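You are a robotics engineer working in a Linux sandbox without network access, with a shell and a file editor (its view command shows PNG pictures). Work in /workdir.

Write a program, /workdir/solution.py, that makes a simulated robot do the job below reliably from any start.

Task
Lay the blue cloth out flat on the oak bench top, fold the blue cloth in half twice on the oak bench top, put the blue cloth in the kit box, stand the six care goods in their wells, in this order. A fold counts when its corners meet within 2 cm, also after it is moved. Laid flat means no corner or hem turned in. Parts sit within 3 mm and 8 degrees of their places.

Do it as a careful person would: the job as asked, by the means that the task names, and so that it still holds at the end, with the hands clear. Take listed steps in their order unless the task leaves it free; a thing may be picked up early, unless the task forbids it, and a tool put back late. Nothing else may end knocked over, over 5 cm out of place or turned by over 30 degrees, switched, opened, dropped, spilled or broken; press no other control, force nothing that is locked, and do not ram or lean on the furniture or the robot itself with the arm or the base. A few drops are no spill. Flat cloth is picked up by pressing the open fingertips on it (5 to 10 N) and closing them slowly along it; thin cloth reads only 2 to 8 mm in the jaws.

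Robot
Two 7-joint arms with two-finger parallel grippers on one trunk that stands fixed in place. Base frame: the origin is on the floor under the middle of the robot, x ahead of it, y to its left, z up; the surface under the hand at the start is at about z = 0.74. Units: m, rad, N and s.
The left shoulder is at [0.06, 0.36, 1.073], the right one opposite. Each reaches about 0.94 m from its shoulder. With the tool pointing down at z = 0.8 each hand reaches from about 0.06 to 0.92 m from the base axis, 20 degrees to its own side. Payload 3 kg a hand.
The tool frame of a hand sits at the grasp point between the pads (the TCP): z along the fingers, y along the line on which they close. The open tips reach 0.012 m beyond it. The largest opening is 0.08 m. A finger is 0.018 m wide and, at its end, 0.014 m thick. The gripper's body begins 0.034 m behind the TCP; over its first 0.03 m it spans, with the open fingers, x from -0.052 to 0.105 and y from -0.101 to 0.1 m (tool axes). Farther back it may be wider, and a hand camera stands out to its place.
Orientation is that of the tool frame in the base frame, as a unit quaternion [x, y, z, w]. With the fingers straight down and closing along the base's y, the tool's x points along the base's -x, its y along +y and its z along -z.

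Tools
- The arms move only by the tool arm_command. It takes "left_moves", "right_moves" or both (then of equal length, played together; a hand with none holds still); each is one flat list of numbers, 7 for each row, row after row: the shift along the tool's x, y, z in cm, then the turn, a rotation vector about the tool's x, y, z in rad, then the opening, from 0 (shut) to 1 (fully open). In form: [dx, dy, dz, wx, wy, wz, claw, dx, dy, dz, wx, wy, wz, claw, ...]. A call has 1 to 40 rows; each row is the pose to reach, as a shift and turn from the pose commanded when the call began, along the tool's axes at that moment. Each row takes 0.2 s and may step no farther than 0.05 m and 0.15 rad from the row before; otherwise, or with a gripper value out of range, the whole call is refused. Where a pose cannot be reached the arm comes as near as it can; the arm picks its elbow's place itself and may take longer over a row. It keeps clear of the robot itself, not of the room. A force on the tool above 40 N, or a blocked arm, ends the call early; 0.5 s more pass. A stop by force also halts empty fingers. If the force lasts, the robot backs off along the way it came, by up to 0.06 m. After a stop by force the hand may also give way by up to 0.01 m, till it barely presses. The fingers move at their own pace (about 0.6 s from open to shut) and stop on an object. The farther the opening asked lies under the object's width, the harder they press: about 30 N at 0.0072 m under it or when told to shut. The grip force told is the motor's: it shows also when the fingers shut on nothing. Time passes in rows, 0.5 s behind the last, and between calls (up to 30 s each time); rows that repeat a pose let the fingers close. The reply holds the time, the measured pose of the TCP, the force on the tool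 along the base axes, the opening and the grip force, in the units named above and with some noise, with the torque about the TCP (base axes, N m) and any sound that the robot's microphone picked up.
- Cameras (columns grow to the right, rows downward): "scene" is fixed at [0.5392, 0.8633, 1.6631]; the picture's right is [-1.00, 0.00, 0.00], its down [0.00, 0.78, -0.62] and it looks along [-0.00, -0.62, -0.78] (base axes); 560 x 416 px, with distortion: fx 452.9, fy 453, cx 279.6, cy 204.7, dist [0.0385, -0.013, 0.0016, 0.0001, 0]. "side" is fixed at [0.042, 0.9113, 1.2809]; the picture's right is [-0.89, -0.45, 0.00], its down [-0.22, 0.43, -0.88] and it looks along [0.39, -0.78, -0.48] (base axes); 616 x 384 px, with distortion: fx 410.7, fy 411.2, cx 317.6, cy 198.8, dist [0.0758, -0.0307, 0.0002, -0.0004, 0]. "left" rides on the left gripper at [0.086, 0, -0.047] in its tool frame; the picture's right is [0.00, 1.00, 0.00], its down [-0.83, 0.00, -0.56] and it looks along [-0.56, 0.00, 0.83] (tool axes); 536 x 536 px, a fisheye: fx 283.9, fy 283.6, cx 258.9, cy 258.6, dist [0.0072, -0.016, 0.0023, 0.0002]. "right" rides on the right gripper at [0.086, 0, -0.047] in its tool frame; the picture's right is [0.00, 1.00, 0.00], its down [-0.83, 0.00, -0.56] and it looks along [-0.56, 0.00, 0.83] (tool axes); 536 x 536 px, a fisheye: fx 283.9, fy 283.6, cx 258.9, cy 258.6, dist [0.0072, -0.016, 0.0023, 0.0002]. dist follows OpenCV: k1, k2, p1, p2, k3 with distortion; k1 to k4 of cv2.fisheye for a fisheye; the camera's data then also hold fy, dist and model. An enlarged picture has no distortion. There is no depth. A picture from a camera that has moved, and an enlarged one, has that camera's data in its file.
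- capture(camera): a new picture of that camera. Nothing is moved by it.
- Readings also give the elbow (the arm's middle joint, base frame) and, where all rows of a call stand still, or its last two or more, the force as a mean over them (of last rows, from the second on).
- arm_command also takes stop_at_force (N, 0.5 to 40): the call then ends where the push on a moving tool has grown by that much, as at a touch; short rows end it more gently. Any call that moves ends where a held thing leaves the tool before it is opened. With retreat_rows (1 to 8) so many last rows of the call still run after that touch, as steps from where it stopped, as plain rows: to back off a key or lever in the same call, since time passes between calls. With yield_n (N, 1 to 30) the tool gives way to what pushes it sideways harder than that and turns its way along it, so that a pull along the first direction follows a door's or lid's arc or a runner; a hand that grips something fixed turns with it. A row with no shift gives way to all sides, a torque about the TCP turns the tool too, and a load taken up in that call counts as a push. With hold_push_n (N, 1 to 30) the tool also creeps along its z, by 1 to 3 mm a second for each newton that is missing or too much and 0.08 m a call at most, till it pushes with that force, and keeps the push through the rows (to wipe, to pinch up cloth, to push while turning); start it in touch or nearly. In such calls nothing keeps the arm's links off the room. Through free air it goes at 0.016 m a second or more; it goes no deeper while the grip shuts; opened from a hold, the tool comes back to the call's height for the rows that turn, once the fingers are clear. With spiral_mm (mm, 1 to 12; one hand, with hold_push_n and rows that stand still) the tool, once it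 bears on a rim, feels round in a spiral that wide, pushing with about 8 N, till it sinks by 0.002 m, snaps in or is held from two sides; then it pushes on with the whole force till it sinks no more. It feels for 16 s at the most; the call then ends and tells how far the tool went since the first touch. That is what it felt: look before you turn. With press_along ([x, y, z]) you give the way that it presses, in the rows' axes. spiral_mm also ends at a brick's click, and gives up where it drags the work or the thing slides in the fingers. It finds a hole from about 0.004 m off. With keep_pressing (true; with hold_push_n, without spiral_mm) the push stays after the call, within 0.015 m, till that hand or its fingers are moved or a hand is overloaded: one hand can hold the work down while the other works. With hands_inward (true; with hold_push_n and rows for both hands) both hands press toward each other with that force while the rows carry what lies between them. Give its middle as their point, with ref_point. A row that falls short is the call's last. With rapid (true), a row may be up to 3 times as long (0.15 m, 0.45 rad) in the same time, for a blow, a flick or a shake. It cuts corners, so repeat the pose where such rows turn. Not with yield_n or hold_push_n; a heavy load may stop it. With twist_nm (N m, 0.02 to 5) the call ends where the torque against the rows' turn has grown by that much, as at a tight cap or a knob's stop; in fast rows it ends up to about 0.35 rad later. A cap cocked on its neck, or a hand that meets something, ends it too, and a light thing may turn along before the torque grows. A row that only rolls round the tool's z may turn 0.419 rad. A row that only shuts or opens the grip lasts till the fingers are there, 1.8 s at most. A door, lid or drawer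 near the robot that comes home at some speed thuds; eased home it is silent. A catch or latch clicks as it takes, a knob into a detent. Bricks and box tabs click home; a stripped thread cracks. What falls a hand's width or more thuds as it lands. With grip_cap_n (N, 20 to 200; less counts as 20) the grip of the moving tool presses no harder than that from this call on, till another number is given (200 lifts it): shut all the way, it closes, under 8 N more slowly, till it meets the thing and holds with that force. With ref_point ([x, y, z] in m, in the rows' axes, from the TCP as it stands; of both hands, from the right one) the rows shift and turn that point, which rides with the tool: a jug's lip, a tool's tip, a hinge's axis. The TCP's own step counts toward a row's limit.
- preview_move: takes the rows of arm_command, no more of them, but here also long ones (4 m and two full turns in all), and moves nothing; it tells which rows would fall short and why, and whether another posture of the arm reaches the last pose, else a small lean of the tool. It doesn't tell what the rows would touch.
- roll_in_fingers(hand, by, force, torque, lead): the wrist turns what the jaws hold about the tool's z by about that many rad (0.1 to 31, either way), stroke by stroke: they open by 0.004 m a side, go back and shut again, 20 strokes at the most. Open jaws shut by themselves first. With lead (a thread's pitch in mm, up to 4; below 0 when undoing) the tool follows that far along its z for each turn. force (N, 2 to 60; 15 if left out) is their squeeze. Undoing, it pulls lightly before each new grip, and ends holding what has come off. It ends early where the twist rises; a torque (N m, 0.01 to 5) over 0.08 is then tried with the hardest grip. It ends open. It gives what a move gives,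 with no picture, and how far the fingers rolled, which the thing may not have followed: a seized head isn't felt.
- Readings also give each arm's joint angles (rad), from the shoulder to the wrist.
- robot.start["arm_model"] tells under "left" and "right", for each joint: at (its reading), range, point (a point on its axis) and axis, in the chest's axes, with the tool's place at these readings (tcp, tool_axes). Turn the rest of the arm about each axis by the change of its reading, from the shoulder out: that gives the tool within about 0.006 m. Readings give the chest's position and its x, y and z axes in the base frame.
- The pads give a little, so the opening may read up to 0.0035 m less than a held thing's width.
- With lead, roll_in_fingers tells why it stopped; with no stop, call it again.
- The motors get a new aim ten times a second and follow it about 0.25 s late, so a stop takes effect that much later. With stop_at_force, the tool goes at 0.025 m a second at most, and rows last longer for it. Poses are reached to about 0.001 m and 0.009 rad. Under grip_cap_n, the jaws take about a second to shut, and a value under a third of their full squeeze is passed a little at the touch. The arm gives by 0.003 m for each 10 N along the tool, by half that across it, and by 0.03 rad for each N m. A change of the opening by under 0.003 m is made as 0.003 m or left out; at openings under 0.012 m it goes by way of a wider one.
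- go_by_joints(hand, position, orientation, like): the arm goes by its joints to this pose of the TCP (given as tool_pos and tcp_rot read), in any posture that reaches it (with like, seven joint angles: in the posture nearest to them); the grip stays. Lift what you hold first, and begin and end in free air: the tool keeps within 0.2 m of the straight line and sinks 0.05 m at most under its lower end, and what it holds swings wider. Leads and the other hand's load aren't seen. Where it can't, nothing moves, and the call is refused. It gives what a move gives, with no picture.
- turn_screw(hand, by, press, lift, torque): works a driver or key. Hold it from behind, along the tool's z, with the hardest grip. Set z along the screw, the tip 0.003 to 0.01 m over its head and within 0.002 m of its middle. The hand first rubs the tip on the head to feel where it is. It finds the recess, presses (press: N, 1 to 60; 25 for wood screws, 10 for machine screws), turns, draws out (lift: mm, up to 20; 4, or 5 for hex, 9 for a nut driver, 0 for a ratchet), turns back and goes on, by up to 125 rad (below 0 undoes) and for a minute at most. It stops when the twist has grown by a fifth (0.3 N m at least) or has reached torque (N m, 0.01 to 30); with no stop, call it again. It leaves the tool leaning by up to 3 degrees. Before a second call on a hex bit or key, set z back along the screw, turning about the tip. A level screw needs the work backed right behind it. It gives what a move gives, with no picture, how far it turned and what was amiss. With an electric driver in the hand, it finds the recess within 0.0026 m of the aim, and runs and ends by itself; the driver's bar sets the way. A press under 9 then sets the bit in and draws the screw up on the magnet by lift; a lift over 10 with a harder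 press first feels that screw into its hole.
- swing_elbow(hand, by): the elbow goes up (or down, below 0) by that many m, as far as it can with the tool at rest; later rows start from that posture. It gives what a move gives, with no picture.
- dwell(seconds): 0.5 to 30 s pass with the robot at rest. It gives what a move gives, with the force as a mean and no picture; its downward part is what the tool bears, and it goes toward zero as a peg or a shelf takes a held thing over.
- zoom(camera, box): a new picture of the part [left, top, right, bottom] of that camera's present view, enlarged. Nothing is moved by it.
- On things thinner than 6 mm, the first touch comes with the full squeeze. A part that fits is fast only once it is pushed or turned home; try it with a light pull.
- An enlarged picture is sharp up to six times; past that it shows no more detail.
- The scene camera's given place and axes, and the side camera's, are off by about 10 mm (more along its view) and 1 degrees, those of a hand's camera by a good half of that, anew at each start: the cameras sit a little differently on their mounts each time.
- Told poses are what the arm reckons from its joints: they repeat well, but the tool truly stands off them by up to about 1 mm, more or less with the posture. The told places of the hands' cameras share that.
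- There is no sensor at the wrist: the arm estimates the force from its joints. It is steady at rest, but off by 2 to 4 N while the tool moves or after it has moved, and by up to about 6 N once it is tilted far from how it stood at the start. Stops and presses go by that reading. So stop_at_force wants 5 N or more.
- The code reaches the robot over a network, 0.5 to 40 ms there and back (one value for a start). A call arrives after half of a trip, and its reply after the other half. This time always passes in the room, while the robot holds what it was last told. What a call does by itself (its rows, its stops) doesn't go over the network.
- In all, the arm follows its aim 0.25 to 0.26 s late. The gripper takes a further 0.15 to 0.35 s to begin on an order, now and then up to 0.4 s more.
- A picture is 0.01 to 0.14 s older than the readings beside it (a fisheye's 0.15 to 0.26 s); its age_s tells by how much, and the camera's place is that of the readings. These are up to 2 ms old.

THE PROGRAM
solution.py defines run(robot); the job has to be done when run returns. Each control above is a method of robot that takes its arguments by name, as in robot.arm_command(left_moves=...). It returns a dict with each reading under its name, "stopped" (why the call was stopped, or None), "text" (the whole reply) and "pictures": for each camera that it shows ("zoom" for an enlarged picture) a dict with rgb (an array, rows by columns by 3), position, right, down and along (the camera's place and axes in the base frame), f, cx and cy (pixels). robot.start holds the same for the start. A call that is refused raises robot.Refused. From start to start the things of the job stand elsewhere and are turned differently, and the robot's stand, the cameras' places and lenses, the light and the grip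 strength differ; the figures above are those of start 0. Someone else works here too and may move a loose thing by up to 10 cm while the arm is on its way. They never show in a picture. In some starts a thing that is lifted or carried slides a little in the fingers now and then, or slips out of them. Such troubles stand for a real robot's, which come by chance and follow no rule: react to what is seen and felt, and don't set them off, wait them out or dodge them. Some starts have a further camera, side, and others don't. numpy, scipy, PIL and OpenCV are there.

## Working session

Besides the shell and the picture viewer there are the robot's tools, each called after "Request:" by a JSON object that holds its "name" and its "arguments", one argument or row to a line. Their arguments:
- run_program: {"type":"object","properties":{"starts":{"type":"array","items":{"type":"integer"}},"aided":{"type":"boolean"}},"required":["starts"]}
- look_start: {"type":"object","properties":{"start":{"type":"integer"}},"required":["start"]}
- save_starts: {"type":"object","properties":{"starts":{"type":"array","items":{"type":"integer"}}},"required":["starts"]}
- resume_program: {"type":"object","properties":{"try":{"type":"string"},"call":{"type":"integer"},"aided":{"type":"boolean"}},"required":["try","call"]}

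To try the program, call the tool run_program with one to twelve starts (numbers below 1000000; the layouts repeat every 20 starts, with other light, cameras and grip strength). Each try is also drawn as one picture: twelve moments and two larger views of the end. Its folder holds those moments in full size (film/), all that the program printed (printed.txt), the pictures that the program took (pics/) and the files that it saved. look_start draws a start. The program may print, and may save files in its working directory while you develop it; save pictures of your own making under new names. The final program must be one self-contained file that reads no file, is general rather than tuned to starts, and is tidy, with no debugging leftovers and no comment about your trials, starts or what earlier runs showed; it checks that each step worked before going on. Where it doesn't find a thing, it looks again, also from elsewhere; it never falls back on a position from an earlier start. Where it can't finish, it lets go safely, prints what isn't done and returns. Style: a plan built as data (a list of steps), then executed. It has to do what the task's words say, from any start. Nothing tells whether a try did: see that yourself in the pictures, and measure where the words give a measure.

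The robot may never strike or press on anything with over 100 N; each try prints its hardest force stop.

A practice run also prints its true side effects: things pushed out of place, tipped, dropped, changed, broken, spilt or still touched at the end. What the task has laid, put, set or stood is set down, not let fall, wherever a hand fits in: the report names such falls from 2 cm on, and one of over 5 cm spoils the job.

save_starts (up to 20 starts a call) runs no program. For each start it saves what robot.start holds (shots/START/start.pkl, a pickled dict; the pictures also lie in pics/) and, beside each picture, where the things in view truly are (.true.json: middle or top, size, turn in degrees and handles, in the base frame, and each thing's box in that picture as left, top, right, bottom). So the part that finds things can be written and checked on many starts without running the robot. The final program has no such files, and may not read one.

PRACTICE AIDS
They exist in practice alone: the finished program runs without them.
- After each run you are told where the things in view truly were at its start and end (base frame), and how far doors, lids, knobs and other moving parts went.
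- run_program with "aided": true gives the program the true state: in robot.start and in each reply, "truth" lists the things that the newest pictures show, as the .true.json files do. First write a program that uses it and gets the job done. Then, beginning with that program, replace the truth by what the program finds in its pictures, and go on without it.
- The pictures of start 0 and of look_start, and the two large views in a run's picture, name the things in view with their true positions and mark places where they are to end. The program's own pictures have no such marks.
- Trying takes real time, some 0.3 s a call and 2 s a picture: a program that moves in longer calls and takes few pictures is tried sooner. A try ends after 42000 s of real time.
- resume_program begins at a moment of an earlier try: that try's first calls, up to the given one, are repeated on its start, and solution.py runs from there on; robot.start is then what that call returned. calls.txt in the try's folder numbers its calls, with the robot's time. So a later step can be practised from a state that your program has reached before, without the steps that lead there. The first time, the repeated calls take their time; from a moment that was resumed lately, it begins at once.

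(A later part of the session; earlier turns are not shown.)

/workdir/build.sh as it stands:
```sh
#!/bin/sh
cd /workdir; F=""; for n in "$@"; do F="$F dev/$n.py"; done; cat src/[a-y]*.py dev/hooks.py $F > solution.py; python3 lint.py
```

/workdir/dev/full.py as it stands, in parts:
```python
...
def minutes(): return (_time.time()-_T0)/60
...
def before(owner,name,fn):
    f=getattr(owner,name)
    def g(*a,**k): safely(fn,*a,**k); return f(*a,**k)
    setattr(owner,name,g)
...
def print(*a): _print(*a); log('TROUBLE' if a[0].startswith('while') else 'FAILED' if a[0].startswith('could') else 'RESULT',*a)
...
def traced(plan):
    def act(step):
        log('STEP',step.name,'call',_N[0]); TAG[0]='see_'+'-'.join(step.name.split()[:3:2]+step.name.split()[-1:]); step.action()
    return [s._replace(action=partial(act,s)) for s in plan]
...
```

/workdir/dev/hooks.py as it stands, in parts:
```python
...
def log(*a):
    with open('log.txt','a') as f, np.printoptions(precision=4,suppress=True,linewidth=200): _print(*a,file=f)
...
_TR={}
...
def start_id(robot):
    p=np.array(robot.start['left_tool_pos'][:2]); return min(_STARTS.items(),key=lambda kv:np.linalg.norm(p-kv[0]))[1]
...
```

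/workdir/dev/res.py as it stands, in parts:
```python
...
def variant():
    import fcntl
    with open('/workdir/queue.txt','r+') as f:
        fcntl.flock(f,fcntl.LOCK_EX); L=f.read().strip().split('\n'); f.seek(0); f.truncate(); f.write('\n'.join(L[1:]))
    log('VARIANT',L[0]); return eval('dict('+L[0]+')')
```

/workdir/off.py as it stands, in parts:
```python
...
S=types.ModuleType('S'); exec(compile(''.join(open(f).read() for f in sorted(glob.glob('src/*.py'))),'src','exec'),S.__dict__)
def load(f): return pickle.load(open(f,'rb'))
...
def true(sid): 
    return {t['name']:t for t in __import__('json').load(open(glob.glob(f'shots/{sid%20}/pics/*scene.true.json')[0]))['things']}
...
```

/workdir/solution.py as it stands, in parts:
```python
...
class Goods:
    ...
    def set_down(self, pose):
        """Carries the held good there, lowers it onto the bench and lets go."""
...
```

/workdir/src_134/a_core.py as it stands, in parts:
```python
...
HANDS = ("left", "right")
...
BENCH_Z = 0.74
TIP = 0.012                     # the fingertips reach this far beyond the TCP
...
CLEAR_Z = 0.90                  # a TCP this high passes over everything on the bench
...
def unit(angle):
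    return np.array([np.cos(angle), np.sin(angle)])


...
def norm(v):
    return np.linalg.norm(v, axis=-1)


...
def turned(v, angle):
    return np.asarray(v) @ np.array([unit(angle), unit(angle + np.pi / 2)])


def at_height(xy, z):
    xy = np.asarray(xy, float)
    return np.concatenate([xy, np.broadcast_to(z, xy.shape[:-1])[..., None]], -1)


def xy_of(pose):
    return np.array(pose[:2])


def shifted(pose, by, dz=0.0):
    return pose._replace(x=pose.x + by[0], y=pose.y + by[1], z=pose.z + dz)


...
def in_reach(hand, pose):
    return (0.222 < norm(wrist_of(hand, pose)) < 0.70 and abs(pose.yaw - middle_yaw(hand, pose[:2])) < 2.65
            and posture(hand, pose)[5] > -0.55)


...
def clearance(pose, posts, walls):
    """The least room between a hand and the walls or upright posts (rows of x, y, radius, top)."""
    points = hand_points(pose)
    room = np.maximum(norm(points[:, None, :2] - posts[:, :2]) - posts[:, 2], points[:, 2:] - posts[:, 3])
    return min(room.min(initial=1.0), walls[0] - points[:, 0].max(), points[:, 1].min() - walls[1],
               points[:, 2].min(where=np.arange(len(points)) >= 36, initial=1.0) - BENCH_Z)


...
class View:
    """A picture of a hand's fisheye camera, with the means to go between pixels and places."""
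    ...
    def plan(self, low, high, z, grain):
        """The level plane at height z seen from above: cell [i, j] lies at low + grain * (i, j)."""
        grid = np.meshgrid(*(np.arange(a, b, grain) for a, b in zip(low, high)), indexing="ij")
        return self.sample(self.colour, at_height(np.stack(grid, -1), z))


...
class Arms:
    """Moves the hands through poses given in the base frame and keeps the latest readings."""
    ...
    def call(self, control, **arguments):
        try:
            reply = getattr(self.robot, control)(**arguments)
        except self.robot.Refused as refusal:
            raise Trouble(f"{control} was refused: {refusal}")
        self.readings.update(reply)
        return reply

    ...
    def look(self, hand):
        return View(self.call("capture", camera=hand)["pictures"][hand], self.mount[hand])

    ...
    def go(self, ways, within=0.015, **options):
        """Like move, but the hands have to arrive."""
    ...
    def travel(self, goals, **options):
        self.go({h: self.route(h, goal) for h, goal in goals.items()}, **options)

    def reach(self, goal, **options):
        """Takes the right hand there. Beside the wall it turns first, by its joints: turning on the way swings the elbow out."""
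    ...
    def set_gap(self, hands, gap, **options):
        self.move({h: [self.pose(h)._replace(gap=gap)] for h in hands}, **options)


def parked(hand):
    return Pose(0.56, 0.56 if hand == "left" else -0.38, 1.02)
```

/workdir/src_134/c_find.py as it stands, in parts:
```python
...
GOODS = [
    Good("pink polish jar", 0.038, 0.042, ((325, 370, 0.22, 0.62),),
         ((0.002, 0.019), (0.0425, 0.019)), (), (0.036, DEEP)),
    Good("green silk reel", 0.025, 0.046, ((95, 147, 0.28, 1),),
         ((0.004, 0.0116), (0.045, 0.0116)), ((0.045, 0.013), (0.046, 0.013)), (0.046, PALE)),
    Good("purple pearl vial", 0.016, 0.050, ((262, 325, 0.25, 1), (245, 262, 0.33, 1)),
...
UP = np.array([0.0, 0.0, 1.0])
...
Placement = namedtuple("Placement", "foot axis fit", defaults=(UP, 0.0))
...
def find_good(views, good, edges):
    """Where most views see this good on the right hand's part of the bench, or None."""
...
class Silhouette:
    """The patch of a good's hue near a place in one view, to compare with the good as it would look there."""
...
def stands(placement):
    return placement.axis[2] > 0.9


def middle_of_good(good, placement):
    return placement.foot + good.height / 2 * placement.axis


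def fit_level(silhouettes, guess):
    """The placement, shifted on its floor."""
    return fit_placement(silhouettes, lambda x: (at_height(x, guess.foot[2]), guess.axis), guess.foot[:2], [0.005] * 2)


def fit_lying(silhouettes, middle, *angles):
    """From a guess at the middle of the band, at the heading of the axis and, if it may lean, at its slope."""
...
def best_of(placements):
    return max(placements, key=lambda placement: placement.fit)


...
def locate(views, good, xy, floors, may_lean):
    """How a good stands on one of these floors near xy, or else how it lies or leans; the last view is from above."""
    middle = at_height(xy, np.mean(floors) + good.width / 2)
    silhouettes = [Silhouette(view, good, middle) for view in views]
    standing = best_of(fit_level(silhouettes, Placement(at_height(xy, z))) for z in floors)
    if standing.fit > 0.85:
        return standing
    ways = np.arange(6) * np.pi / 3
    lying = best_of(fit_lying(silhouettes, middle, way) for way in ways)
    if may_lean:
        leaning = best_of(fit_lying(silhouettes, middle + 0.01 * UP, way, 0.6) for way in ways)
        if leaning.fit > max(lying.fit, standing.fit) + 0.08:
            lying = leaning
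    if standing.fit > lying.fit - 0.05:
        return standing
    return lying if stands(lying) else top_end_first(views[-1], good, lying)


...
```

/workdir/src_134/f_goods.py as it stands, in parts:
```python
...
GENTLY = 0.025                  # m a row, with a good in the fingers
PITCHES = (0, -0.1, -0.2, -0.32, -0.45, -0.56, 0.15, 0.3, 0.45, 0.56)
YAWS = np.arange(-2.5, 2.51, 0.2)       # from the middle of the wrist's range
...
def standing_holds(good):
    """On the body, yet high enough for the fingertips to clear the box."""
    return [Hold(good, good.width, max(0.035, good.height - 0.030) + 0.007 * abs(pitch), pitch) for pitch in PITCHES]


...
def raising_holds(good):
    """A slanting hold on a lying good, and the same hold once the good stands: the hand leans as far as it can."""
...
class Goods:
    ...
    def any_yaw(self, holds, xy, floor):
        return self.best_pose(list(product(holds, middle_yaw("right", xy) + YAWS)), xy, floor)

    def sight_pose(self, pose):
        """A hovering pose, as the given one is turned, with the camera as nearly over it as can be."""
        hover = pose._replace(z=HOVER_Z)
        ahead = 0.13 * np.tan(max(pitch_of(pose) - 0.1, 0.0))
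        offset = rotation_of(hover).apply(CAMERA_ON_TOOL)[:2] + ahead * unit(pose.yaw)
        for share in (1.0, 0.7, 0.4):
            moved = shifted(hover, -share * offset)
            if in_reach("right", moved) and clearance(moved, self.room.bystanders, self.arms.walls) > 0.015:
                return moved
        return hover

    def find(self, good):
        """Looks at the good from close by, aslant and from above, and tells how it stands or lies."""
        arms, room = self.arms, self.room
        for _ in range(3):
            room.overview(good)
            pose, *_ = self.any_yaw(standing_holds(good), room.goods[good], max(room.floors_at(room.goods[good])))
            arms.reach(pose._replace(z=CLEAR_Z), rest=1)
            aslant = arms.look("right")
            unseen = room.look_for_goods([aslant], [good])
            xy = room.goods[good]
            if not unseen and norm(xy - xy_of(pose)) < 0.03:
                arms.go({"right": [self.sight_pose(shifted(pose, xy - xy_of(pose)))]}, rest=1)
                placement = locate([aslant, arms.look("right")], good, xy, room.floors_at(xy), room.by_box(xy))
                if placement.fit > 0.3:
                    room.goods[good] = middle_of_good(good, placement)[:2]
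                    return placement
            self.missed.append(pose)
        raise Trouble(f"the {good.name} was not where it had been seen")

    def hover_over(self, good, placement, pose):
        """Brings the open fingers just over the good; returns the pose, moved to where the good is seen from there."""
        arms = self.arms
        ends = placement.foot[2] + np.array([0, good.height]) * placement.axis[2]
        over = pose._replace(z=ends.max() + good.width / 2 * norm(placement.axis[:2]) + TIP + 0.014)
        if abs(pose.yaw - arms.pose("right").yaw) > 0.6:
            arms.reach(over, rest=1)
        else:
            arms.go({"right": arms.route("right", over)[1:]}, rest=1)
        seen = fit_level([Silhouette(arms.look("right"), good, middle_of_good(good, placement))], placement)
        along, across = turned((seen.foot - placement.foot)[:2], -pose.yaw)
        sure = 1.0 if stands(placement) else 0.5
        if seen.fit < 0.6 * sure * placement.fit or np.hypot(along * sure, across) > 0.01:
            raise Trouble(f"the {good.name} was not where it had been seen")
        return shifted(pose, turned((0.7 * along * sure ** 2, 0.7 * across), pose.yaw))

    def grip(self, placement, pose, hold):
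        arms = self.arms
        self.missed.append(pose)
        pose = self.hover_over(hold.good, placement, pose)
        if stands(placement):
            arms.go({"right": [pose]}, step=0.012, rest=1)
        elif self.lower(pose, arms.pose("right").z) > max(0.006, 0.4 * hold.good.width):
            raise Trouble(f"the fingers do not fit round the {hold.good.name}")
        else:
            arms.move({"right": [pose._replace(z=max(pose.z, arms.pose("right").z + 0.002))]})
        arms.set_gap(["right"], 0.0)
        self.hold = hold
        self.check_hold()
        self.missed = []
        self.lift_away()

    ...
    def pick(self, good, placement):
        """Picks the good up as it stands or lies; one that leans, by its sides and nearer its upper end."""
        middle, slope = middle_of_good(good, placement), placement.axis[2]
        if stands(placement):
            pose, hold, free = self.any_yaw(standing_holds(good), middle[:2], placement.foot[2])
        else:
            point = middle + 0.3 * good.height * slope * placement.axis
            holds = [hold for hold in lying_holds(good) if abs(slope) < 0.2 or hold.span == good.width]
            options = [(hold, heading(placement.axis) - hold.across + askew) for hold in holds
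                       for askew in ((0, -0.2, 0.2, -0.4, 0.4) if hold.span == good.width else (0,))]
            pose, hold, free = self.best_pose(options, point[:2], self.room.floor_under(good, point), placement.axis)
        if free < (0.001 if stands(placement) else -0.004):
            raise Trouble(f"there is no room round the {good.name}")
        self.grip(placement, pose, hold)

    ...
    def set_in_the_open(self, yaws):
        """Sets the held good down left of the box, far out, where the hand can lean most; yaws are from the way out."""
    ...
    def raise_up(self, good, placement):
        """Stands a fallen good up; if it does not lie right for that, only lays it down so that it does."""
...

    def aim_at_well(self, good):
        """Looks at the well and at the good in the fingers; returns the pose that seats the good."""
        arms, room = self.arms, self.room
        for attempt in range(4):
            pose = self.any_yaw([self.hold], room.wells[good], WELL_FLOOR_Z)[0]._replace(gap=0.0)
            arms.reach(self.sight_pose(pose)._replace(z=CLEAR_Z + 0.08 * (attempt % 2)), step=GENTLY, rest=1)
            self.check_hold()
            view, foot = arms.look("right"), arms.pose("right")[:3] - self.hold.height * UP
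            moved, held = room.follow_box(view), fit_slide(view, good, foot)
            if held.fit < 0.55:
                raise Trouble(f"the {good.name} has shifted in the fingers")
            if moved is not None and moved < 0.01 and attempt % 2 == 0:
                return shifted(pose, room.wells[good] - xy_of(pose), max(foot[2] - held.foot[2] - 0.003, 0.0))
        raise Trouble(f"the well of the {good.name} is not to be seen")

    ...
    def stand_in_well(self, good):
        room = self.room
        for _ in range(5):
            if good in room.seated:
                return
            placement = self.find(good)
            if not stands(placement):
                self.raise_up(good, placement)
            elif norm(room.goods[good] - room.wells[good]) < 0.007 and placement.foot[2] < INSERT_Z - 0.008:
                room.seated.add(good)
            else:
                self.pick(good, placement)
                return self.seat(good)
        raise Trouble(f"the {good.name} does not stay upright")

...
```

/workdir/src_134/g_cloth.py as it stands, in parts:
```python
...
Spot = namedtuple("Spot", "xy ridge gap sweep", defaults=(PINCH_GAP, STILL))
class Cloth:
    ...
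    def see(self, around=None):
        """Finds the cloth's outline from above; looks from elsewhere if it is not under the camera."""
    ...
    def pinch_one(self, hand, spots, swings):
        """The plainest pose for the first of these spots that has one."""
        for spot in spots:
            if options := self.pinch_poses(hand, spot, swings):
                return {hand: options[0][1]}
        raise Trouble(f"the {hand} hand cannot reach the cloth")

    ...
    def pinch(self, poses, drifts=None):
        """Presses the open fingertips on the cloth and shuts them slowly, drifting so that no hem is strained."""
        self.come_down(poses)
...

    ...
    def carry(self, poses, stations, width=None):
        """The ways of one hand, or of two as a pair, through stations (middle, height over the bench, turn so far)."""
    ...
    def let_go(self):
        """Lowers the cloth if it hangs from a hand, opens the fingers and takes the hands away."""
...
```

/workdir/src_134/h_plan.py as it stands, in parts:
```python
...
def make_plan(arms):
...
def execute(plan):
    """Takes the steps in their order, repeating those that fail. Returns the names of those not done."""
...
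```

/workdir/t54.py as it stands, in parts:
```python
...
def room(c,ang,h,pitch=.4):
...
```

View /workdir/v/s1.png

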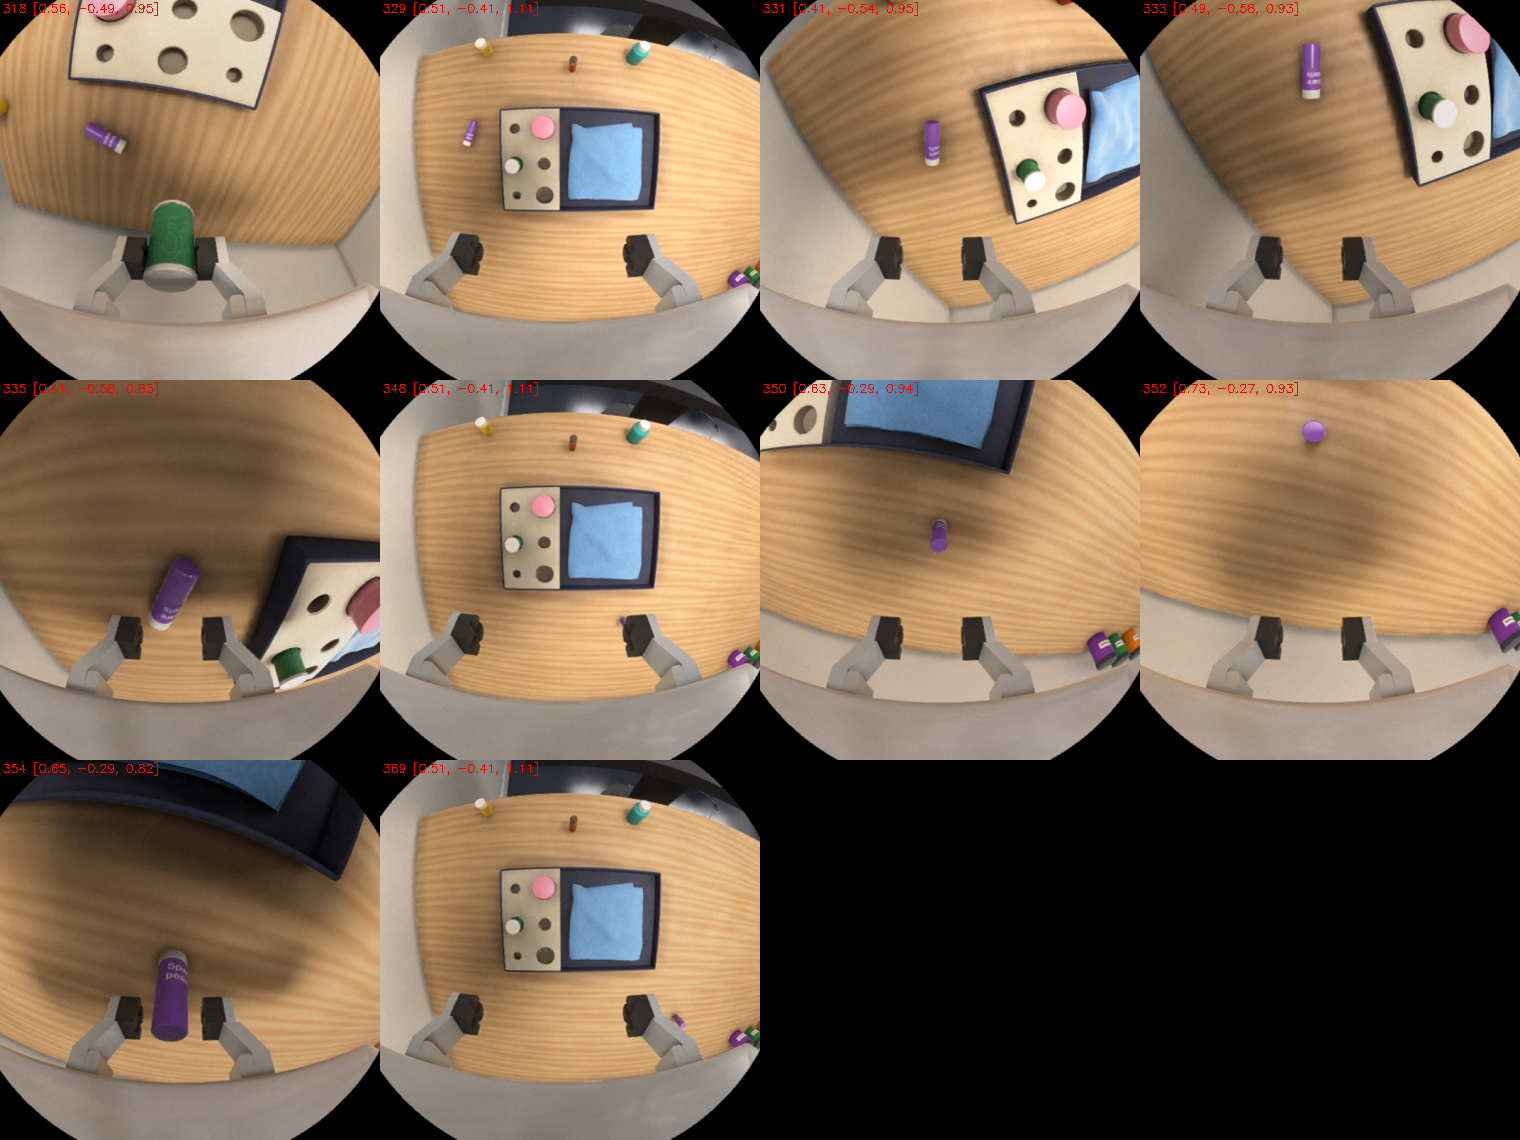

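```bash
cd /workdir && python3 - <<'E'
import re
def sub(f,a,b):
    s=open(f).read(); assert s.count(a)==1,(f,a,s.count(a)); open(f,'w').write(s.replace(a,b))
c='src/c_find.py'; g='src/f_goods.py'
sub(c,'''def middle_of_good(good, placement):''','''def is_on_end(placement):
    """Whether it stands, on its foot or on its head."""
    return abs(placement.axis[2]) > 0.9


def end_heights(good, placement):
    return placement.foot[2] + np.array([0, good.height]) * placement.axis[2]


def middle_of_good(good, placement):''')
sub(c,'''    ways = np.arange(6) * np.pi / 3
''','''    head_down = best_of(fit_level(silhouettes, Placement(at_height(xy, z + good.height), -UP)) for z in floors)
    if head_down.fit > standing.fit + 0.1:
        standing = head_down
    ways = np.arange(6) * np.pi / 3
''')
sub(c,'''"""How a good stands on one of these floors near xy, or else how it lies or leans; the last view is from above."""''',
 '''"""How a good stands near xy on one of these floors, either way up, or lies or leans; the last view is from above."""''')
sub(g,'PITCHES = (0, -0.1, -0.2, -0.32, -0.45, -0.56, 0.15,','PITCHES = (0, -0.1, -0.2, -0.32, -0.45, -0.56, -0.68, -0.8, 0.15,')
sub(g,'''        return hover

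''','''        return hover

    def aslant_pose(self, pose):
        """A pose high over the given one, moved aside if its camera would see much the same as in the sight pose."""
        above = xy_of(self.sight_pose(pose))
        options = [shifted(pose._replace(z=CLEAR_Z), turned((0, by), pose.yaw)) for by in (0, 0.06, -0.06)]
        return next((option for option in options if norm(xy_of(option) - above) > 0.05 and in_reach("right", option)
                     and clearance(option, self.room.bystanders, self.arms.walls) > 0.015), options[0])

''')
sub(g,'arms.reach(pose._replace(z=CLEAR_Z), rest=1)\n            aslant','arms.reach(self.aslant_pose(pose), rest=1)\n            aslant')
sub(g,'''        ends = placement.foot[2] + np.array([0, good.height]) * placement.axis[2]
        over = pose._replace(z=ends.max() + good.width / 2 * norm(placement.axis[:2]) + TIP + 0.014)''',
'''        top = end_heights(good, placement).max() + good.width / 2 * norm(placement.axis[:2])
        over = pose._replace(z=top + TIP + 0.014)''')
sub(g,'sure = 1.0 if stands(placement) else 0.5','sure = 1.0 if is_on_end(placement) else 0.5')
sub(g,'''        if stands(placement):
            arms.go({"right": [pose]}, step=0.012''','''        if is_on_end(placement):
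            arms.go({"right": [pose]}, step=0.012''')
sub(g,'''        if stands(placement):
            pose, hold, free = self.any_yaw(standing_holds(good), middle[:2], placement.foot[2])''',
'''        if is_on_end(placement):
            pose, hold, free = self.any_yaw(standing_holds(good), middle[:2], end_heights(good, placement).min())''')
sub(g,'if free < (0.001 if stands(placement) else -0.004):','if free < (0.001 if is_on_end(placement) else -0.004):')
sub(g,'''    def aim_at_well(self, good):''','''    def lay_down(self, good, placement):
        """Lays a good that stands on its head on its side; if there is no room for that, only takes it elsewhere."""
        lying, upright = raising_holds(good)
        pose, _, free = self.any_yaw([upright], placement.foot[:2], end_heights(good, placement).min())
        if free > 0.001:
            self.grip(placement, shifted(pose, -(lying.height - good.width / 2) / 2 * unit(pose.yaw)), upright)
            self.hold = lying
            self.set_in_the_open((0, -0.4, 0.4, np.pi - 0.5, np.pi - 0.15))
        else:
            self.pick(good, placement)
            self.set_in_the_open((0, -0.4, 0.4))

    def aim_at_well(self, good):''')
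sub(g,'''        for _ in range(5):
            if good in room.seated:
                return
            placement = self.find(good)
            if not stands(placement):
                self.raise_up(good, placement)
''','''        for _ in range(6):
            if good in room.seated:
                return
            placement = self.find(good)
            if not is_on_end(placement):
                self.raise_up(good, placement)
            elif not stands(placement):
                self.lay_down(good, placement)
''')
E
cat > t88.py <<'E'
from off import *
import json,os
def pic(d,n,h='right'):
    f=f'{d}/pics/{n:03d}_{h}'; p=json.load(open(f+'.json')); p['rgb']=np.array(Image.open(f+'.png').convert('RGB')); return p
d='runs/134_start211'; g=S.GOODS[2]; edges=np.array([.2,.9,-.7,.5])
for a,b in ((331,333),(350,352),(372,374),(387,389),(396,398),(409,411),(497,499),(512,514)):
    V=[S.View(pic(d,a)),S.View(pic(d,b))]; xy=S.find_good(V[:1],g,edges)
    sil=[S.Silhouette(v,g,S.at_height(xy,.748)) for v in V]
    up=S.fit_level(sil,S.Placement(S.at_height(xy,.74))); dn=S.fit_level(sil,S.Placement(S.at_height(xy,.79),-S.UP))
    ly=S.best_of(S.fit_lying(sil,S.at_height(xy,.748),w) for w in np.arange(6)*np.pi/3)
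    p=S.locate(V,g,xy,[.74],False); print(a,round(up.fit,2),round(dn.fit,2),round(ly.fit,2),'->',np.round(p.foot,3).tolist(),p.axis)
E
python3 t88.py; grep -ln "locate" t*.py | tr '\n' ' '; grep -l "LYING" runs/*/log.txt | tr '\n' ' '
```

```text
331 0.17 0.53 0.84 -> [0.464, -0.579, 0.736] [ 0.91 -0.41 -0.  ]
350 0.32 0.8 0.52 -> [0.722, -0.281, 0.79] [-0. -0. -1.]
372 0.54 0.86 0.71 -> [0.776, -0.142, 0.79] [-0. -0. -1.]
387 0.58 0.84 0.75 -> [0.778, -0.142, 0.79] [-0. -0. -1.]
396 0.58 0.84 0.75 -> [0.778, -0.141, 0.79] [-0. -0. -1.]
409 0.58 0.83 0.73 -> [0.778, -0.142, 0.79] [-0. -0. -1.]
497 0.57 0.85 0.72 -> [0.776, -0.142, 0.79] [-0. -0. -1.]
512 0.58 0.84 0.75 -> [0.779, -0.142, 0.79] [-0. -0. -1.]
t22.py t88.py runs/039_start55/log.txt runs/039_start59/log.txt runs/053_start65/log.txt runs/053_start77/log.txt 
```

```bash
cd /workdir && cat > dev/inv.py <<'E'
def run(robot):
    V.update(variant()); a=Arms(robot); plan=make_plan(a); room=plan[0].action.__self__; G=plan[-2].action.__self__; C=plan[7].action.__self__.cloth; plan=traced(plan); R='right'
    execute(plan[:1])
    try:
        if V.get('clear'):
            s=C.see(); poses=C.pinch_one('left',[Spot(s.middle,0.,.05)],(0,.5,-.5,1,-1)); C.pinch(poses); a.go(C.carry(poses,[(s.middle,.2,0),(room.work+[0,.3],.1,0),(room.work+[0,.3],.04,0)])); a.set_gap(['left'],.05)
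        for kind,k,arg in V['jobs']:
            g=GOODS[k]; TAG[0]='prep'
            try:
                if kind=='near':
                    xy=np.array(arg); p=G.find(g); hold=standing_holds(g)[7]
                    pose,hold,free=G.any_yaw([hold],p.foot[:2],BENCH_Z); G.grip(p,pose,hold); G.set_down(G.any_yaw([hold],xy,BENCH_Z)[0])
                else:
                    G.lay_down(g,G.find(g))
                    for _ in range(3):
                        p=G.find(g)
                        if is_on_end(p): break
                        G.raise_up(g,Placement(p.foot+g.height*p.axis,-p.axis,p.fit*.6))
                a.look(R); log('PREP',kind,_TR[g.name])
            except Trouble as e:
                log('PREPFAIL',e); G.let_go()
            log('UNDONE',execute(plan[-8+k:-7+k])); a.look(R); t=_TR[g.name]; log('END',g.name,t['centre'],t.get('tilt'),np.round((t['centre'][:2]-room.wells[g])*1000),'min',minutes())
    except Late: log('LATE')
    a.travel({h:parked(h) for h in HANDS}); a.call('capture',camera='scene')
def _late3(*a):
    if minutes()>V.get('limit',17): raise Late
before(Goods,'find',_late3)
E
python3 - <<'E'
import json,glob
for s in range(20):
    T={t['name']:t for t in json.load(open(glob.glob(f'/workdir/shots/{s}/pics/*scene.true.json')[0]))['things']}
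    print(s,{k.split()[-1]:[round(v,2) for v in t.get('centre',t.get('top',[0,0]))[:2]] for k,t in T.items() if k.split()[-1] in('jar','reel','vial','stick','brush','bottle','cloth','box') and 'bead' not in k})
E
grep -h "^edges" runs/0{5,6,7,8}*_start*/log.txt | sort -u | awk '{print $2,$3}' | sort | head -3; grep -n "def safely" -A4 dev/hooks.py
```

```text
0 {'cloth': [0.62, 0.33], 'box': [0.6, -0.27], 'bottle': [0.47, -0.13], 'stick': [0.52, -0.01], 'jar': [0.41, -0.25], 'brush': [0.38, -0.42], 'reel': [0.48, -0.51], 'vial': [0.37, -0.2]}
1 {'cloth': [0.68, 0.17], 'box': [0.65, -0.37], 'bottle': [0.5, -0.26], 'stick': [0.44, -0.36], 'jar': [0.59, -0.11], 'brush': [0.51, -0.45], 'reel': [0.42, -0.28], 'vial': [0.57, -0.18]}
2 {'cloth': [0.53, 0.28], 'box': [0.5, -0.32], 'bottle': [0.28, -0.32], 'stick': [0.38, -0.06], 'jar': [0.3, -0.2], 'brush': [0.35, -0.4], 'reel': [0.36, -0.58], 'vial': [0.33, -0.51]}
3 {'cloth': [0.57, 0.36], 'box': [0.6, -0.22], 'bottle': [0.38, -0.35], 'stick': [0.53, -0.44], 'jar': [0.52, 0.05], 'brush': [0.37, -0.24], 'reel': [0.46, -0.26], 'vial': [0.41, -0.3]}
4 {'cloth': [0.6, 0.16], 'box': [0.65, -0.32], 'bottle': [0.47, -0.19], 'stick': [0.48, -0.31], 'jar': [0.45, -0.11], 'brush': [0.46, -0.49], 'reel': [0.47, -0.38], 'vial': [0.53, -0.04]}
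5 {'cloth': [0.55, 0.42], 'box': [0.55, -0.17], 'bottle': [0.33, -0.33], 'stick': [0.42, -0.36], 'jar': [0.39, -0.16], 'brush': [0.49, -0.43], 'reel': [0.33, -0.23], 'vial': [0.41, 0.04]}
6 {'cloth': [0.46, 0.24], 'box': [0.5, -0.32], 'bottle': [0.41, -0.5], 'stick': [0.36, -0.23], 'jar': [0.37, -0.12], 'brush': [0.3, -0.41], 'reel': [0.36, -0.29], 'vial': [0.29, -0.49]}
7 {'cloth': [0.53, 0.31], 'box': [0.5, -0.32], 'bottle': [0.29, -0.11], 'stick': [0.28, -0.4], 'jar': [0.32, -0.32], 'brush': [0.4, -0.5], 'reel': [0.3, -0.25], 'vial': [0.36, -0.07]}
8 {'cloth': [0.45, 0.43], 'box': [0.45, -0.17], 'bottle': [0.27, 0.07], 'stick': [0.31, -0.01], 'jar': [0.29, -0.19], 'brush': [0.4, -0.37], 'reel': [0.32, -0.31], 'vial': [0.26, -0.28]}
9 {'cloth': [0.58, 0.23], 'box': [0.55, -0.32], 'bottle': [0.35, -0.23], 'stick': [0.41, -0.23], 'jar': [0.43, -0.12], 'brush': [0.39, -0.48], 'reel': [0.32, -0.29], 'vial': [0.39, -0.34]}
10 {'cloth': [0.64, 0.13], 'box': [0.65, -0.37], 'bottle': [0.44, -0.36], 'stick': [0.56, -0.62], 'jar': [0.46, -0.27], 'brush': [0.6, -0.54], 'reel': [0.5, -0.13], 'vial': [0.52, -0.51]}
11 {'cloth': [0.53, 0.17], 'box': [0.55, -0.37], 'bottle': [0.34, -0.27], 'stick': [0.33, -0.55], 'jar': [0.41, -0.45], 'brush': [0.37, -0.39], 'reel': [0.38, -0.65], 'vial': [0.46, -0.07]}
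12 {'cloth': [0.7, 0.38], 'box': [0.7, -0.22], 'bottle': [0.64, 0.09], 'stick': [0.52, -0.22], 'jar': [0.57, -0.43], 'brush': [0.51, -0.39], 'reel': [0.55, -0.1], 'vial': [0.48, -0.3]}
13 {'cloth': [0.69, 0.32], 'box': [0.7, -0.27], 'bottle': [0.53, -0.47], 'stick': [0.46, -0.35], 'jar': [0.53, -0.22], 'brush': [0.49, -0.41], 'reel': [0.55, -0.38], 'vial': [0.55, -0.12]}
14 {'cloth': [0.59, 0.3], 'box': [0.6, -0.32], 'bottle': [0.43, -0.38], 'stick': [0.44, -0.3], 'jar': [0.45, -0.18], 'brush': [0.45, -0.51], 'reel': [0.38, -0.42], 'vial': [0.51, -0.04]}
15 {'cloth': [0.68, 0.32], 'box': [0.7, -0.27], 'bottle': [0.63, -0.54], 'stick': [0.57, -0.27], 'jar': [0.5, -0.19], 'brush': [0.47, -0.37], 'reel': [0.61, -0.08], 'vial': [0.57, -0.45]}
16 {'cloth': [0.58, 0.12], 'box': [0.55, -0.42], 'bottle': [0.4, -0.27], 'stick': [0.33, -0.37], 'jar': [0.39, -0.49], 'brush': [0.49, -0.6], 'reel': [0.38, -0.63], 'vial': [0.42, -0.76]}
17 {'cloth': [0.54, 0.43], 'box': [0.55, -0.17], 'bottle': [0.38, -0.18], 'stick': [0.52, -0.38], 'jar': [0.43, 0.1], 'brush': [0.47, -0.38], 'reel': [0.39, -0.44], 'vial': [0.44, -0.38]}
18 {'cloth': [0.64, 0.34], 'box': [0.6, -0.22], 'bottle': [0.53, -0.5], 'stick': [0.4, -0.26], 'jar': [0.56, -0.01], 'brush': [0.41, -0.41], 'reel': [0.45, -0.42], 'vial': [0.47, -0.21]}
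19 {'cloth': [0.61, 0.2], 'box': [0.55, -0.32], 'bottle': [0.34, -0.33], 'stick': [0.41, -0.4], 'jar': [0.36, -0.26], 'brush': [0.39, -0.47], 'reel': [0.34, -0.55], 'vial': [0.44, -0.52]}
[ 0.186
[ 0.1875
[ 0.1887
```

```bash
cd /workdir && python3 - <<'E'
s=open('dev/inv.py').read()
s=s.replace("V.update(variant());","V.update({11:dict(clear=1,jobs=[('inv',2,0)]),3:dict(jobs=[('inv',5,0)]),12:dict(jobs=[('inv',3,0)]),5:dict(jobs=[('inv',4,0)])}.get(start_id(robot)) or variant());")
open('dev/inv.py','w').write(s)
E
printf "jobs=[('near',1,(0.228,-0.35)),('near',4,(0.215,-0.41))]\njobs=[('near',5,(0.22,-0.37)),('near',0,(0.225,-0.36))]\n" > queue.txt; ./build.sh res inv
```

```text
Traceback (most recent call last):
  File "/workdir/lint.py", line 2, in <module>
    m=importlib.import_module('solution'); src=open('solution.py').read()
  File "/workdir/solution.py", line 2161, in <module>
    before(Goods,'find',_late3)
    ^^^^^^
NameError: name 'before' is not defined
```

Request:
{"name": "run_program", "arguments": {
  "starts": [8,28,11,3,12,5],
  "aided": true
}}

```text
start 8: the program crashed; ended at 0 s after 0 calls; force stops 0; side effects: none; picture: runs/135_start8/film.png
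truly, at the start (base frame, m): blue cloth middle [0.451, 0.435, 0.758], its own corners [[0.351, 0.44, 0.751], [0.434, 0.422, 0.741], [0.473, 0.364, 0.755], [0.446, 0.542, 0.741]], 29% lying open; oak bench top top [0.54, 0.06, 0.74], turned -90.0 degrees; kit box top [0.45, -0.118, 0.744], turned -90.0 degrees; teal wash bottle middle [0.269, 0.069, 0.775], turned 47.0 degrees; yellow wax stick middle [0.306, -0.005, 0.768], turned -146.0 degrees; pink polish jar middle [0.29, -0.191, 0.761], turned 88.0 degrees; red dusting brush middle [0.396, -0.369, 0.768], turned 3.0 degrees; green silk reel middle [0.315, -0.313, 0.763], turned 177.0 degrees; purple pearl vial middle [0.255, -0.276, 0.765], turned 146.0 degrees; navy kit box middle [0.45, -0.17, 0.753], turned -90.0 degrees
truly, at the end (base frame, m): blue cloth middle [0.451, 0.435, 0.758], its own corners [[0.351, 0.44, 0.751], [0.434, 0.422, 0.741], [0.473, 0.364, 0.755], [0.446, 0.542, 0.741]], 29% lying open; oak bench top top [0.54, 0.06, 0.74], turned -90.0 degrees; kit box top [0.45, -0.118, 0.744], turned -90.0 degrees; teal wash bottle middle [0.269, 0.069, 0.775], turned 47.0 degrees; yellow wax stick middle [0.306, -0.005, 0.768], turned -146.0 degrees; pink polish jar middle [0.29, -0.191, 0.761], turned 88.0 degrees; red dusting brush middle [0.396, -0.369, 0.768], turned 3.0 degrees; green silk reel middle [0.315, -0.313, 0.763], turned 177.0 degrees; purple pearl vial middle [0.255, -0.276, 0.765], turned 146.0 degrees; navy kit box middle [0.45, -0.17, 0.753], turned -90.0 degrees
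Traceback (most recent call last):
  File "solution.py", line 2161, in <module>
    before(Goods,'find',_late3)
    ^^^^^^
NameError: name 'before' is not defined

start 28: the program crashed; ended at 0 s after 0 calls; force stops 0; side effects: none; picture: runs/135_start28/film.png
truly, at the start (base frame, m): blue cloth middle [0.451, 0.435, 0.758], its own corners [[0.351, 0.44, 0.751], [0.434, 0.422, 0.741], [0.473, 0.364, 0.755], [0.446, 0.542, 0.741]], 29% lying open; oak bench top top [0.54, 0.06, 0.74], turned -90.0 degrees; kit box top [0.45, -0.118, 0.744], turned -90.0 degrees; teal wash bottle middle [0.269, 0.069, 0.775], turned 47.0 degrees; yellow wax stick middle [0.306, -0.005, 0.768], turned -146.0 degrees; pink polish jar middle [0.29, -0.191, 0.761], turned 88.0 degrees; red dusting brush middle [0.396, -0.369, 0.768], turned 3.0 degrees; green silk reel middle [0.315, -0.313, 0.763], turned 177.0 degrees; purple pearl vial middle [0.255, -0.276, 0.765], turned 146.0 degrees; navy kit box middle [0.45, -0.17, 0.753], turned -90.0 degrees; purple seed bead jar middle [0.825, 0.38, 0.782], turned -81.0 degrees; green seed bead jar middle [0.835, 0.47, 0.782], turned -90.0 degrees
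truly, at the end (base frame, m): blue cloth middle [0.451, 0.435, 0.758], its own corners [[0.351, 0.44, 0.751], [0.434, 0.422, 0.741], [0.473, 0.364, 0.755], [0.446, 0.542, 0.741]], 29% lying open; oak bench top top [0.54, 0.06, 0.74], turned -90.0 degrees; kit box top [0.45, -0.118, 0.744], turned -90.0 degrees; teal wash bottle middle [0.269, 0.069, 0.775], turned 47.0 degrees; yellow wax stick middle [0.306, -0.005, 0.768], turned -146.0 degrees; pink polish jar middle [0.29, -0.191, 0.761], turned 88.0 degrees; red dusting brush middle [0.396, -0.369, 0.768], turned 3.0 degrees; green silk reel middle [0.315, -0.313, 0.763], turned 177.0 degrees; purple pearl vial middle [0.255, -0.276, 0.765], turned 146.0 degrees; navy kit box middle [0.45, -0.17, 0.753], turned -90.0 degrees; purple seed bead jar middle [0.825, 0.38, 0.782], turned -81.0 degrees; green seed bead jar middle [0.835, 0.47, 0.782], turned -90.0 degrees
Traceback (most recent call last):
  File "solution.py", line 2161, in <module>
    before(Goods,'find',_late3)
    ^^^^^^
NameError: name 'before' is not defined

start 11: the program crashed; ended at 0 s after 0 calls; force stops 0; side effects: none; picture: runs/135_start11/film.png
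truly, at the start (base frame, m): blue cloth middle [0.533, 0.17, 0.757], its own corners [[0.439, 0.212, 0.746], [0.51, 0.169, 0.742], [0.549, 0.03, 0.742], [0.609, 0.223, 0.741]], 31% lying open; oak bench top top [0.64, -0.14, 0.74], turned -90.0 degrees; kit box top [0.55, -0.318, 0.744], turned -90.0 degrees; teal wash bottle middle [0.34, -0.265, 0.775], turned -128.0 degrees; yellow wax stick middle [0.326, -0.553, 0.768], turned -123.0 degrees; pink polish jar middle [0.409, -0.449, 0.761], turned 142.0 degrees; red dusting brush middle [0.374, -0.387, 0.768], turned -31.0 degrees; green silk reel middle [0.375, -0.648, 0.763], turned -165.0 degrees; purple pearl vial middle [0.455, -0.073, 0.765], turned -166.0 degrees; navy kit box middle [0.55, -0.37, 0.753], turned -90.0 degrees; purple seed bead jar middle [0.925, 0.18, 0.782], turned -81.0 degrees; green seed bead jar middle [0.935, 0.27, 0.782], turned -90.0 degrees
truly, at the end (base frame, m): blue cloth middle [0.533, 0.17, 0.757], its own corners [[0.439, 0.212, 0.746], [0.51, 0.169, 0.742], [0.549, 0.03, 0.742], [0.609, 0.223, 0.741]], 31% lying open; oak bench top top [0.64, -0.14, 0.74], turned -90.0 degrees; kit box top [0.55, -0.318, 0.744], turned -90.0 degrees; teal wash bottle middle [0.34, -0.265, 0.775], turned -128.0 degrees; yellow wax stick middle [0.326, -0.553, 0.768], turned -123.0 degrees; pink polish jar middle [0.409, -0.449, 0.761], turned 142.0 degrees; red dusting brush middle [0.374, -0.387, 0.768], turned -31.0 degrees; green silk reel middle [0.375, -0.648, 0.763], turned -165.0 degrees; purple pearl vial middle [0.455, -0.073, 0.765], turned -166.0 degrees; navy kit box middle [0.55, -0.37, 0.753], turned -90.0 degrees; purple seed bead jar middle [0.925, 0.18, 0.782],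 turned -81.0 degrees; green seed bead jar middle [0.935, 0.27, 0.782], turned -90.0 degrees
Traceback (most recent call last):
  File "solution.py", line 2161, in <module>
    before(Goods,'find',_late3)
    ^^^^^^
NameError: name 'before' is not defined

start 3: the program crashed; ended at 0 s after 0 calls; force stops 0; side effects: none; picture: runs/135_start3/film.png
truly, at the start (base frame, m): blue cloth middle [0.566, 0.358, 0.76], its own corners [[0.463, 0.354, 0.749], [0.539, 0.319, 0.743], [0.6, 0.264, 0.757], [0.611, 0.438, 0.741]], 25% lying open; oak bench top top [0.69, 0.01, 0.74], turned -90.0 degrees; kit box top [0.6, -0.168, 0.744], turned -90.0 degrees; teal wash bottle middle [0.383, -0.354, 0.775], turned 135.0 degrees; yellow wax stick middle [0.533, -0.441, 0.768], turned 7.0 degrees; pink polish jar middle [0.516, 0.053, 0.761], turned -88.0 degrees; red dusting brush middle [0.371, -0.238, 0.768], turned -4.0 degrees; green silk reel middle [0.455, -0.262, 0.763], turned 111.0 degrees; purple pearl vial middle [0.405, -0.305, 0.765], turned -14.0 degrees; navy kit box middle [0.6, -0.22, 0.753], turned -90.0 degrees
truly, at the end (base frame, m): blue cloth middle [0.566, 0.358, 0.76], its own corners [[0.463, 0.354, 0.749], [0.539, 0.319, 0.743], [0.6, 0.264, 0.757], [0.611, 0.438, 0.741]], 25% lying open; oak bench top top [0.69, 0.01, 0.74], turned -90.0 degrees; kit box top [0.6, -0.168, 0.744], turned -90.0 degrees; teal wash bottle middle [0.383, -0.354, 0.775], turned 135.0 degrees; yellow wax stick middle [0.533, -0.441, 0.768], turned 7.0 degrees; pink polish jar middle [0.516, 0.053, 0.761], turned -88.0 degrees; red dusting brush middle [0.371, -0.238, 0.768], turned -4.0 degrees; green silk reel middle [0.455,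 -0.262, 0.763], turned 111.0 degrees; purple pearl vial middle [0.405, -0.305, 0.765], turned -14.0 degrees; navy kit box middle [0.6, -0.22, 0.753], turned -90.0 degrees
Traceback (most recent call last):
  File "solution.py", line 2161, in <module>
    before(Goods,'find',_late3)
    ^^^^^^
NameError: name 'before' is not defined

start 12: the program crashed; ended at 0 s after 0 calls; force stops 0; side effects: none; picture: runs/135_start12/film.png
truly, at the start (base frame, m): blue cloth middle [0.696, 0.382, 0.759], its own corners [[0.611, 0.443, 0.751], [0.672, 0.391, 0.741], [0.667, 0.324, 0.753], [0.773, 0.479, 0.741]], 32% lying open; oak bench top top [0.79, 0.01, 0.74], turned -90.0 degrees; kit box top [0.7, -0.168, 0.744], turned -90.0 degrees; teal wash bottle middle [0.643, 0.089, 0.775], turned 47.0 degrees; yellow wax stick middle [0.518, -0.219, 0.768], turned 27.0 degrees; pink polish jar middle [0.568, -0.428, 0.761], turned 144.0 degrees; red dusting brush middle [0.514, -0.387, 0.768], turned 4.0 degrees; green silk reel middle [0.552, -0.097, 0.763], turned 155.0 degrees; purple pearl vial middle [0.483, -0.304, 0.765], turned -70.0 degrees; navy kit box middle [0.7, -0.22, 0.753], turned -90.0 degrees
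truly, at the end (base frame, m): blue cloth middle [0.696, 0.382, 0.759], its own corners [[0.611, 0.443, 0.751], [0.672, 0.391, 0.741], [0.667, 0.324, 0.753], [0.773, 0.479, 0.741]], 32% lying open; oak bench top top [0.79, 0.01, 0.74], turned -90.0 degrees; kit box top [0.7, -0.168, 0.744], turned -90.0 degrees; teal wash bottle middle [0.643, 0.089, 0.775], turned 47.0 degrees; yellow wax stick middle [0.518, -0.219, 0.768], turned 27.0 degrees; pink polish jar middle [0.568, -0.428, 0.761], turned 144.0 degrees; red dusting brush middle [0.514, -0.387, 0.768], turned 4.0 degrees; green silk reel middle [0.552, -0.097, 0.763], turned 155.0 degrees; purple pearl vial middle [0.483, -0.304, 0.765], turned -70.0 degrees; navy kit box middle [0.7, -0.22, 0.753], turned -90.0 degrees
Traceback (most recent call last):
  File "solution.py", line 2161, in <module>
    before(Goods,'find',_late3)
    ^^^^^^
NameError: name 'before' is not defined

start 5: the program crashed; ended at 0 s after 0 calls; force stops 0; side effects: none; picture: runs/135_start5/film.png
truly, at the start (base frame, m): blue cloth middle [0.547, 0.423, 0.757], its own corners [[0.471, 0.487, 0.746], [0.535, 0.417, 0.74], [0.527, 0.293, 0.741], [0.634, 0.503, 0.741]], 32% lying open; oak bench top top [0.64, 0.06, 0.74], turned -90.0 degrees; kit box top [0.55, -0.118, 0.744], turned -90.0 degrees; teal wash bottle middle [0.33, -0.331, 0.775], turned 81.0 degrees; yellow wax stick middle [0.417, -0.362, 0.768], turned 157.0 degrees; pink polish jar middle [0.388, -0.159, 0.761], turned -132.0 degrees; red dusting brush middle [0.49, -0.429, 0.768], turned 26.0 degrees; green silk reel middle [0.33, -0.229, 0.763], turned 24.0 degrees; purple pearl vial middle [0.412, 0.035, 0.765], turned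 -66.0 degrees; navy kit box middle [0.55, -0.17, 0.753], turned -90.0 degrees
truly, at the end (base frame, m): blue cloth middle [0.547, 0.423, 0.757], its own corners [[0.471, 0.487, 0.746], [0.535, 0.417, 0.74], [0.527, 0.293, 0.741], [0.634, 0.503, 0.741]], 32% lying open; oak bench top top [0.64, 0.06, 0.74], turned -90.0 degrees; kit box top [0.55, -0.118, 0.744], turned -90.0 degrees; teal wash bottle middle [0.33, -0.331, 0.775], turned 81.0 degrees; yellow wax stick middle [0.417, -0.362, 0.768], turned 157.0 degrees; pink polish jar middle [0.388, -0.159, 0.761], turned -132.0 degrees; red dusting brush middle [0.49, -0.429, 0.768], turned 26.0 degrees; green silk reel middle [0.33, -0.229, 0.763], turned 24.0 degrees; purple pearl vial middle [0.412, 0.035, 0.765], turned -66.0 degrees; navy kit box middle [0.55, -0.17, 0.753], turned -90.0 degrees
Traceback (most recent call last):
  File "solution.py", line 2161, in <module>
    before(Goods,'find',_late3)
    ^^^^^^
NameError: name 'before' is not defined
```

```bash
cd /workdir && ./build.sh res full inv && cat queue.txt
```

```text
attr? room min
attr? goods get
unused thing
unused rebuild
jobs=[('near',1,(0.228,-0.35)),('near',4,(0.215,-0.41))]
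jobs=[('near',5,(0.22,-0.37)),('near',0,(0.225,-0.36))]
```

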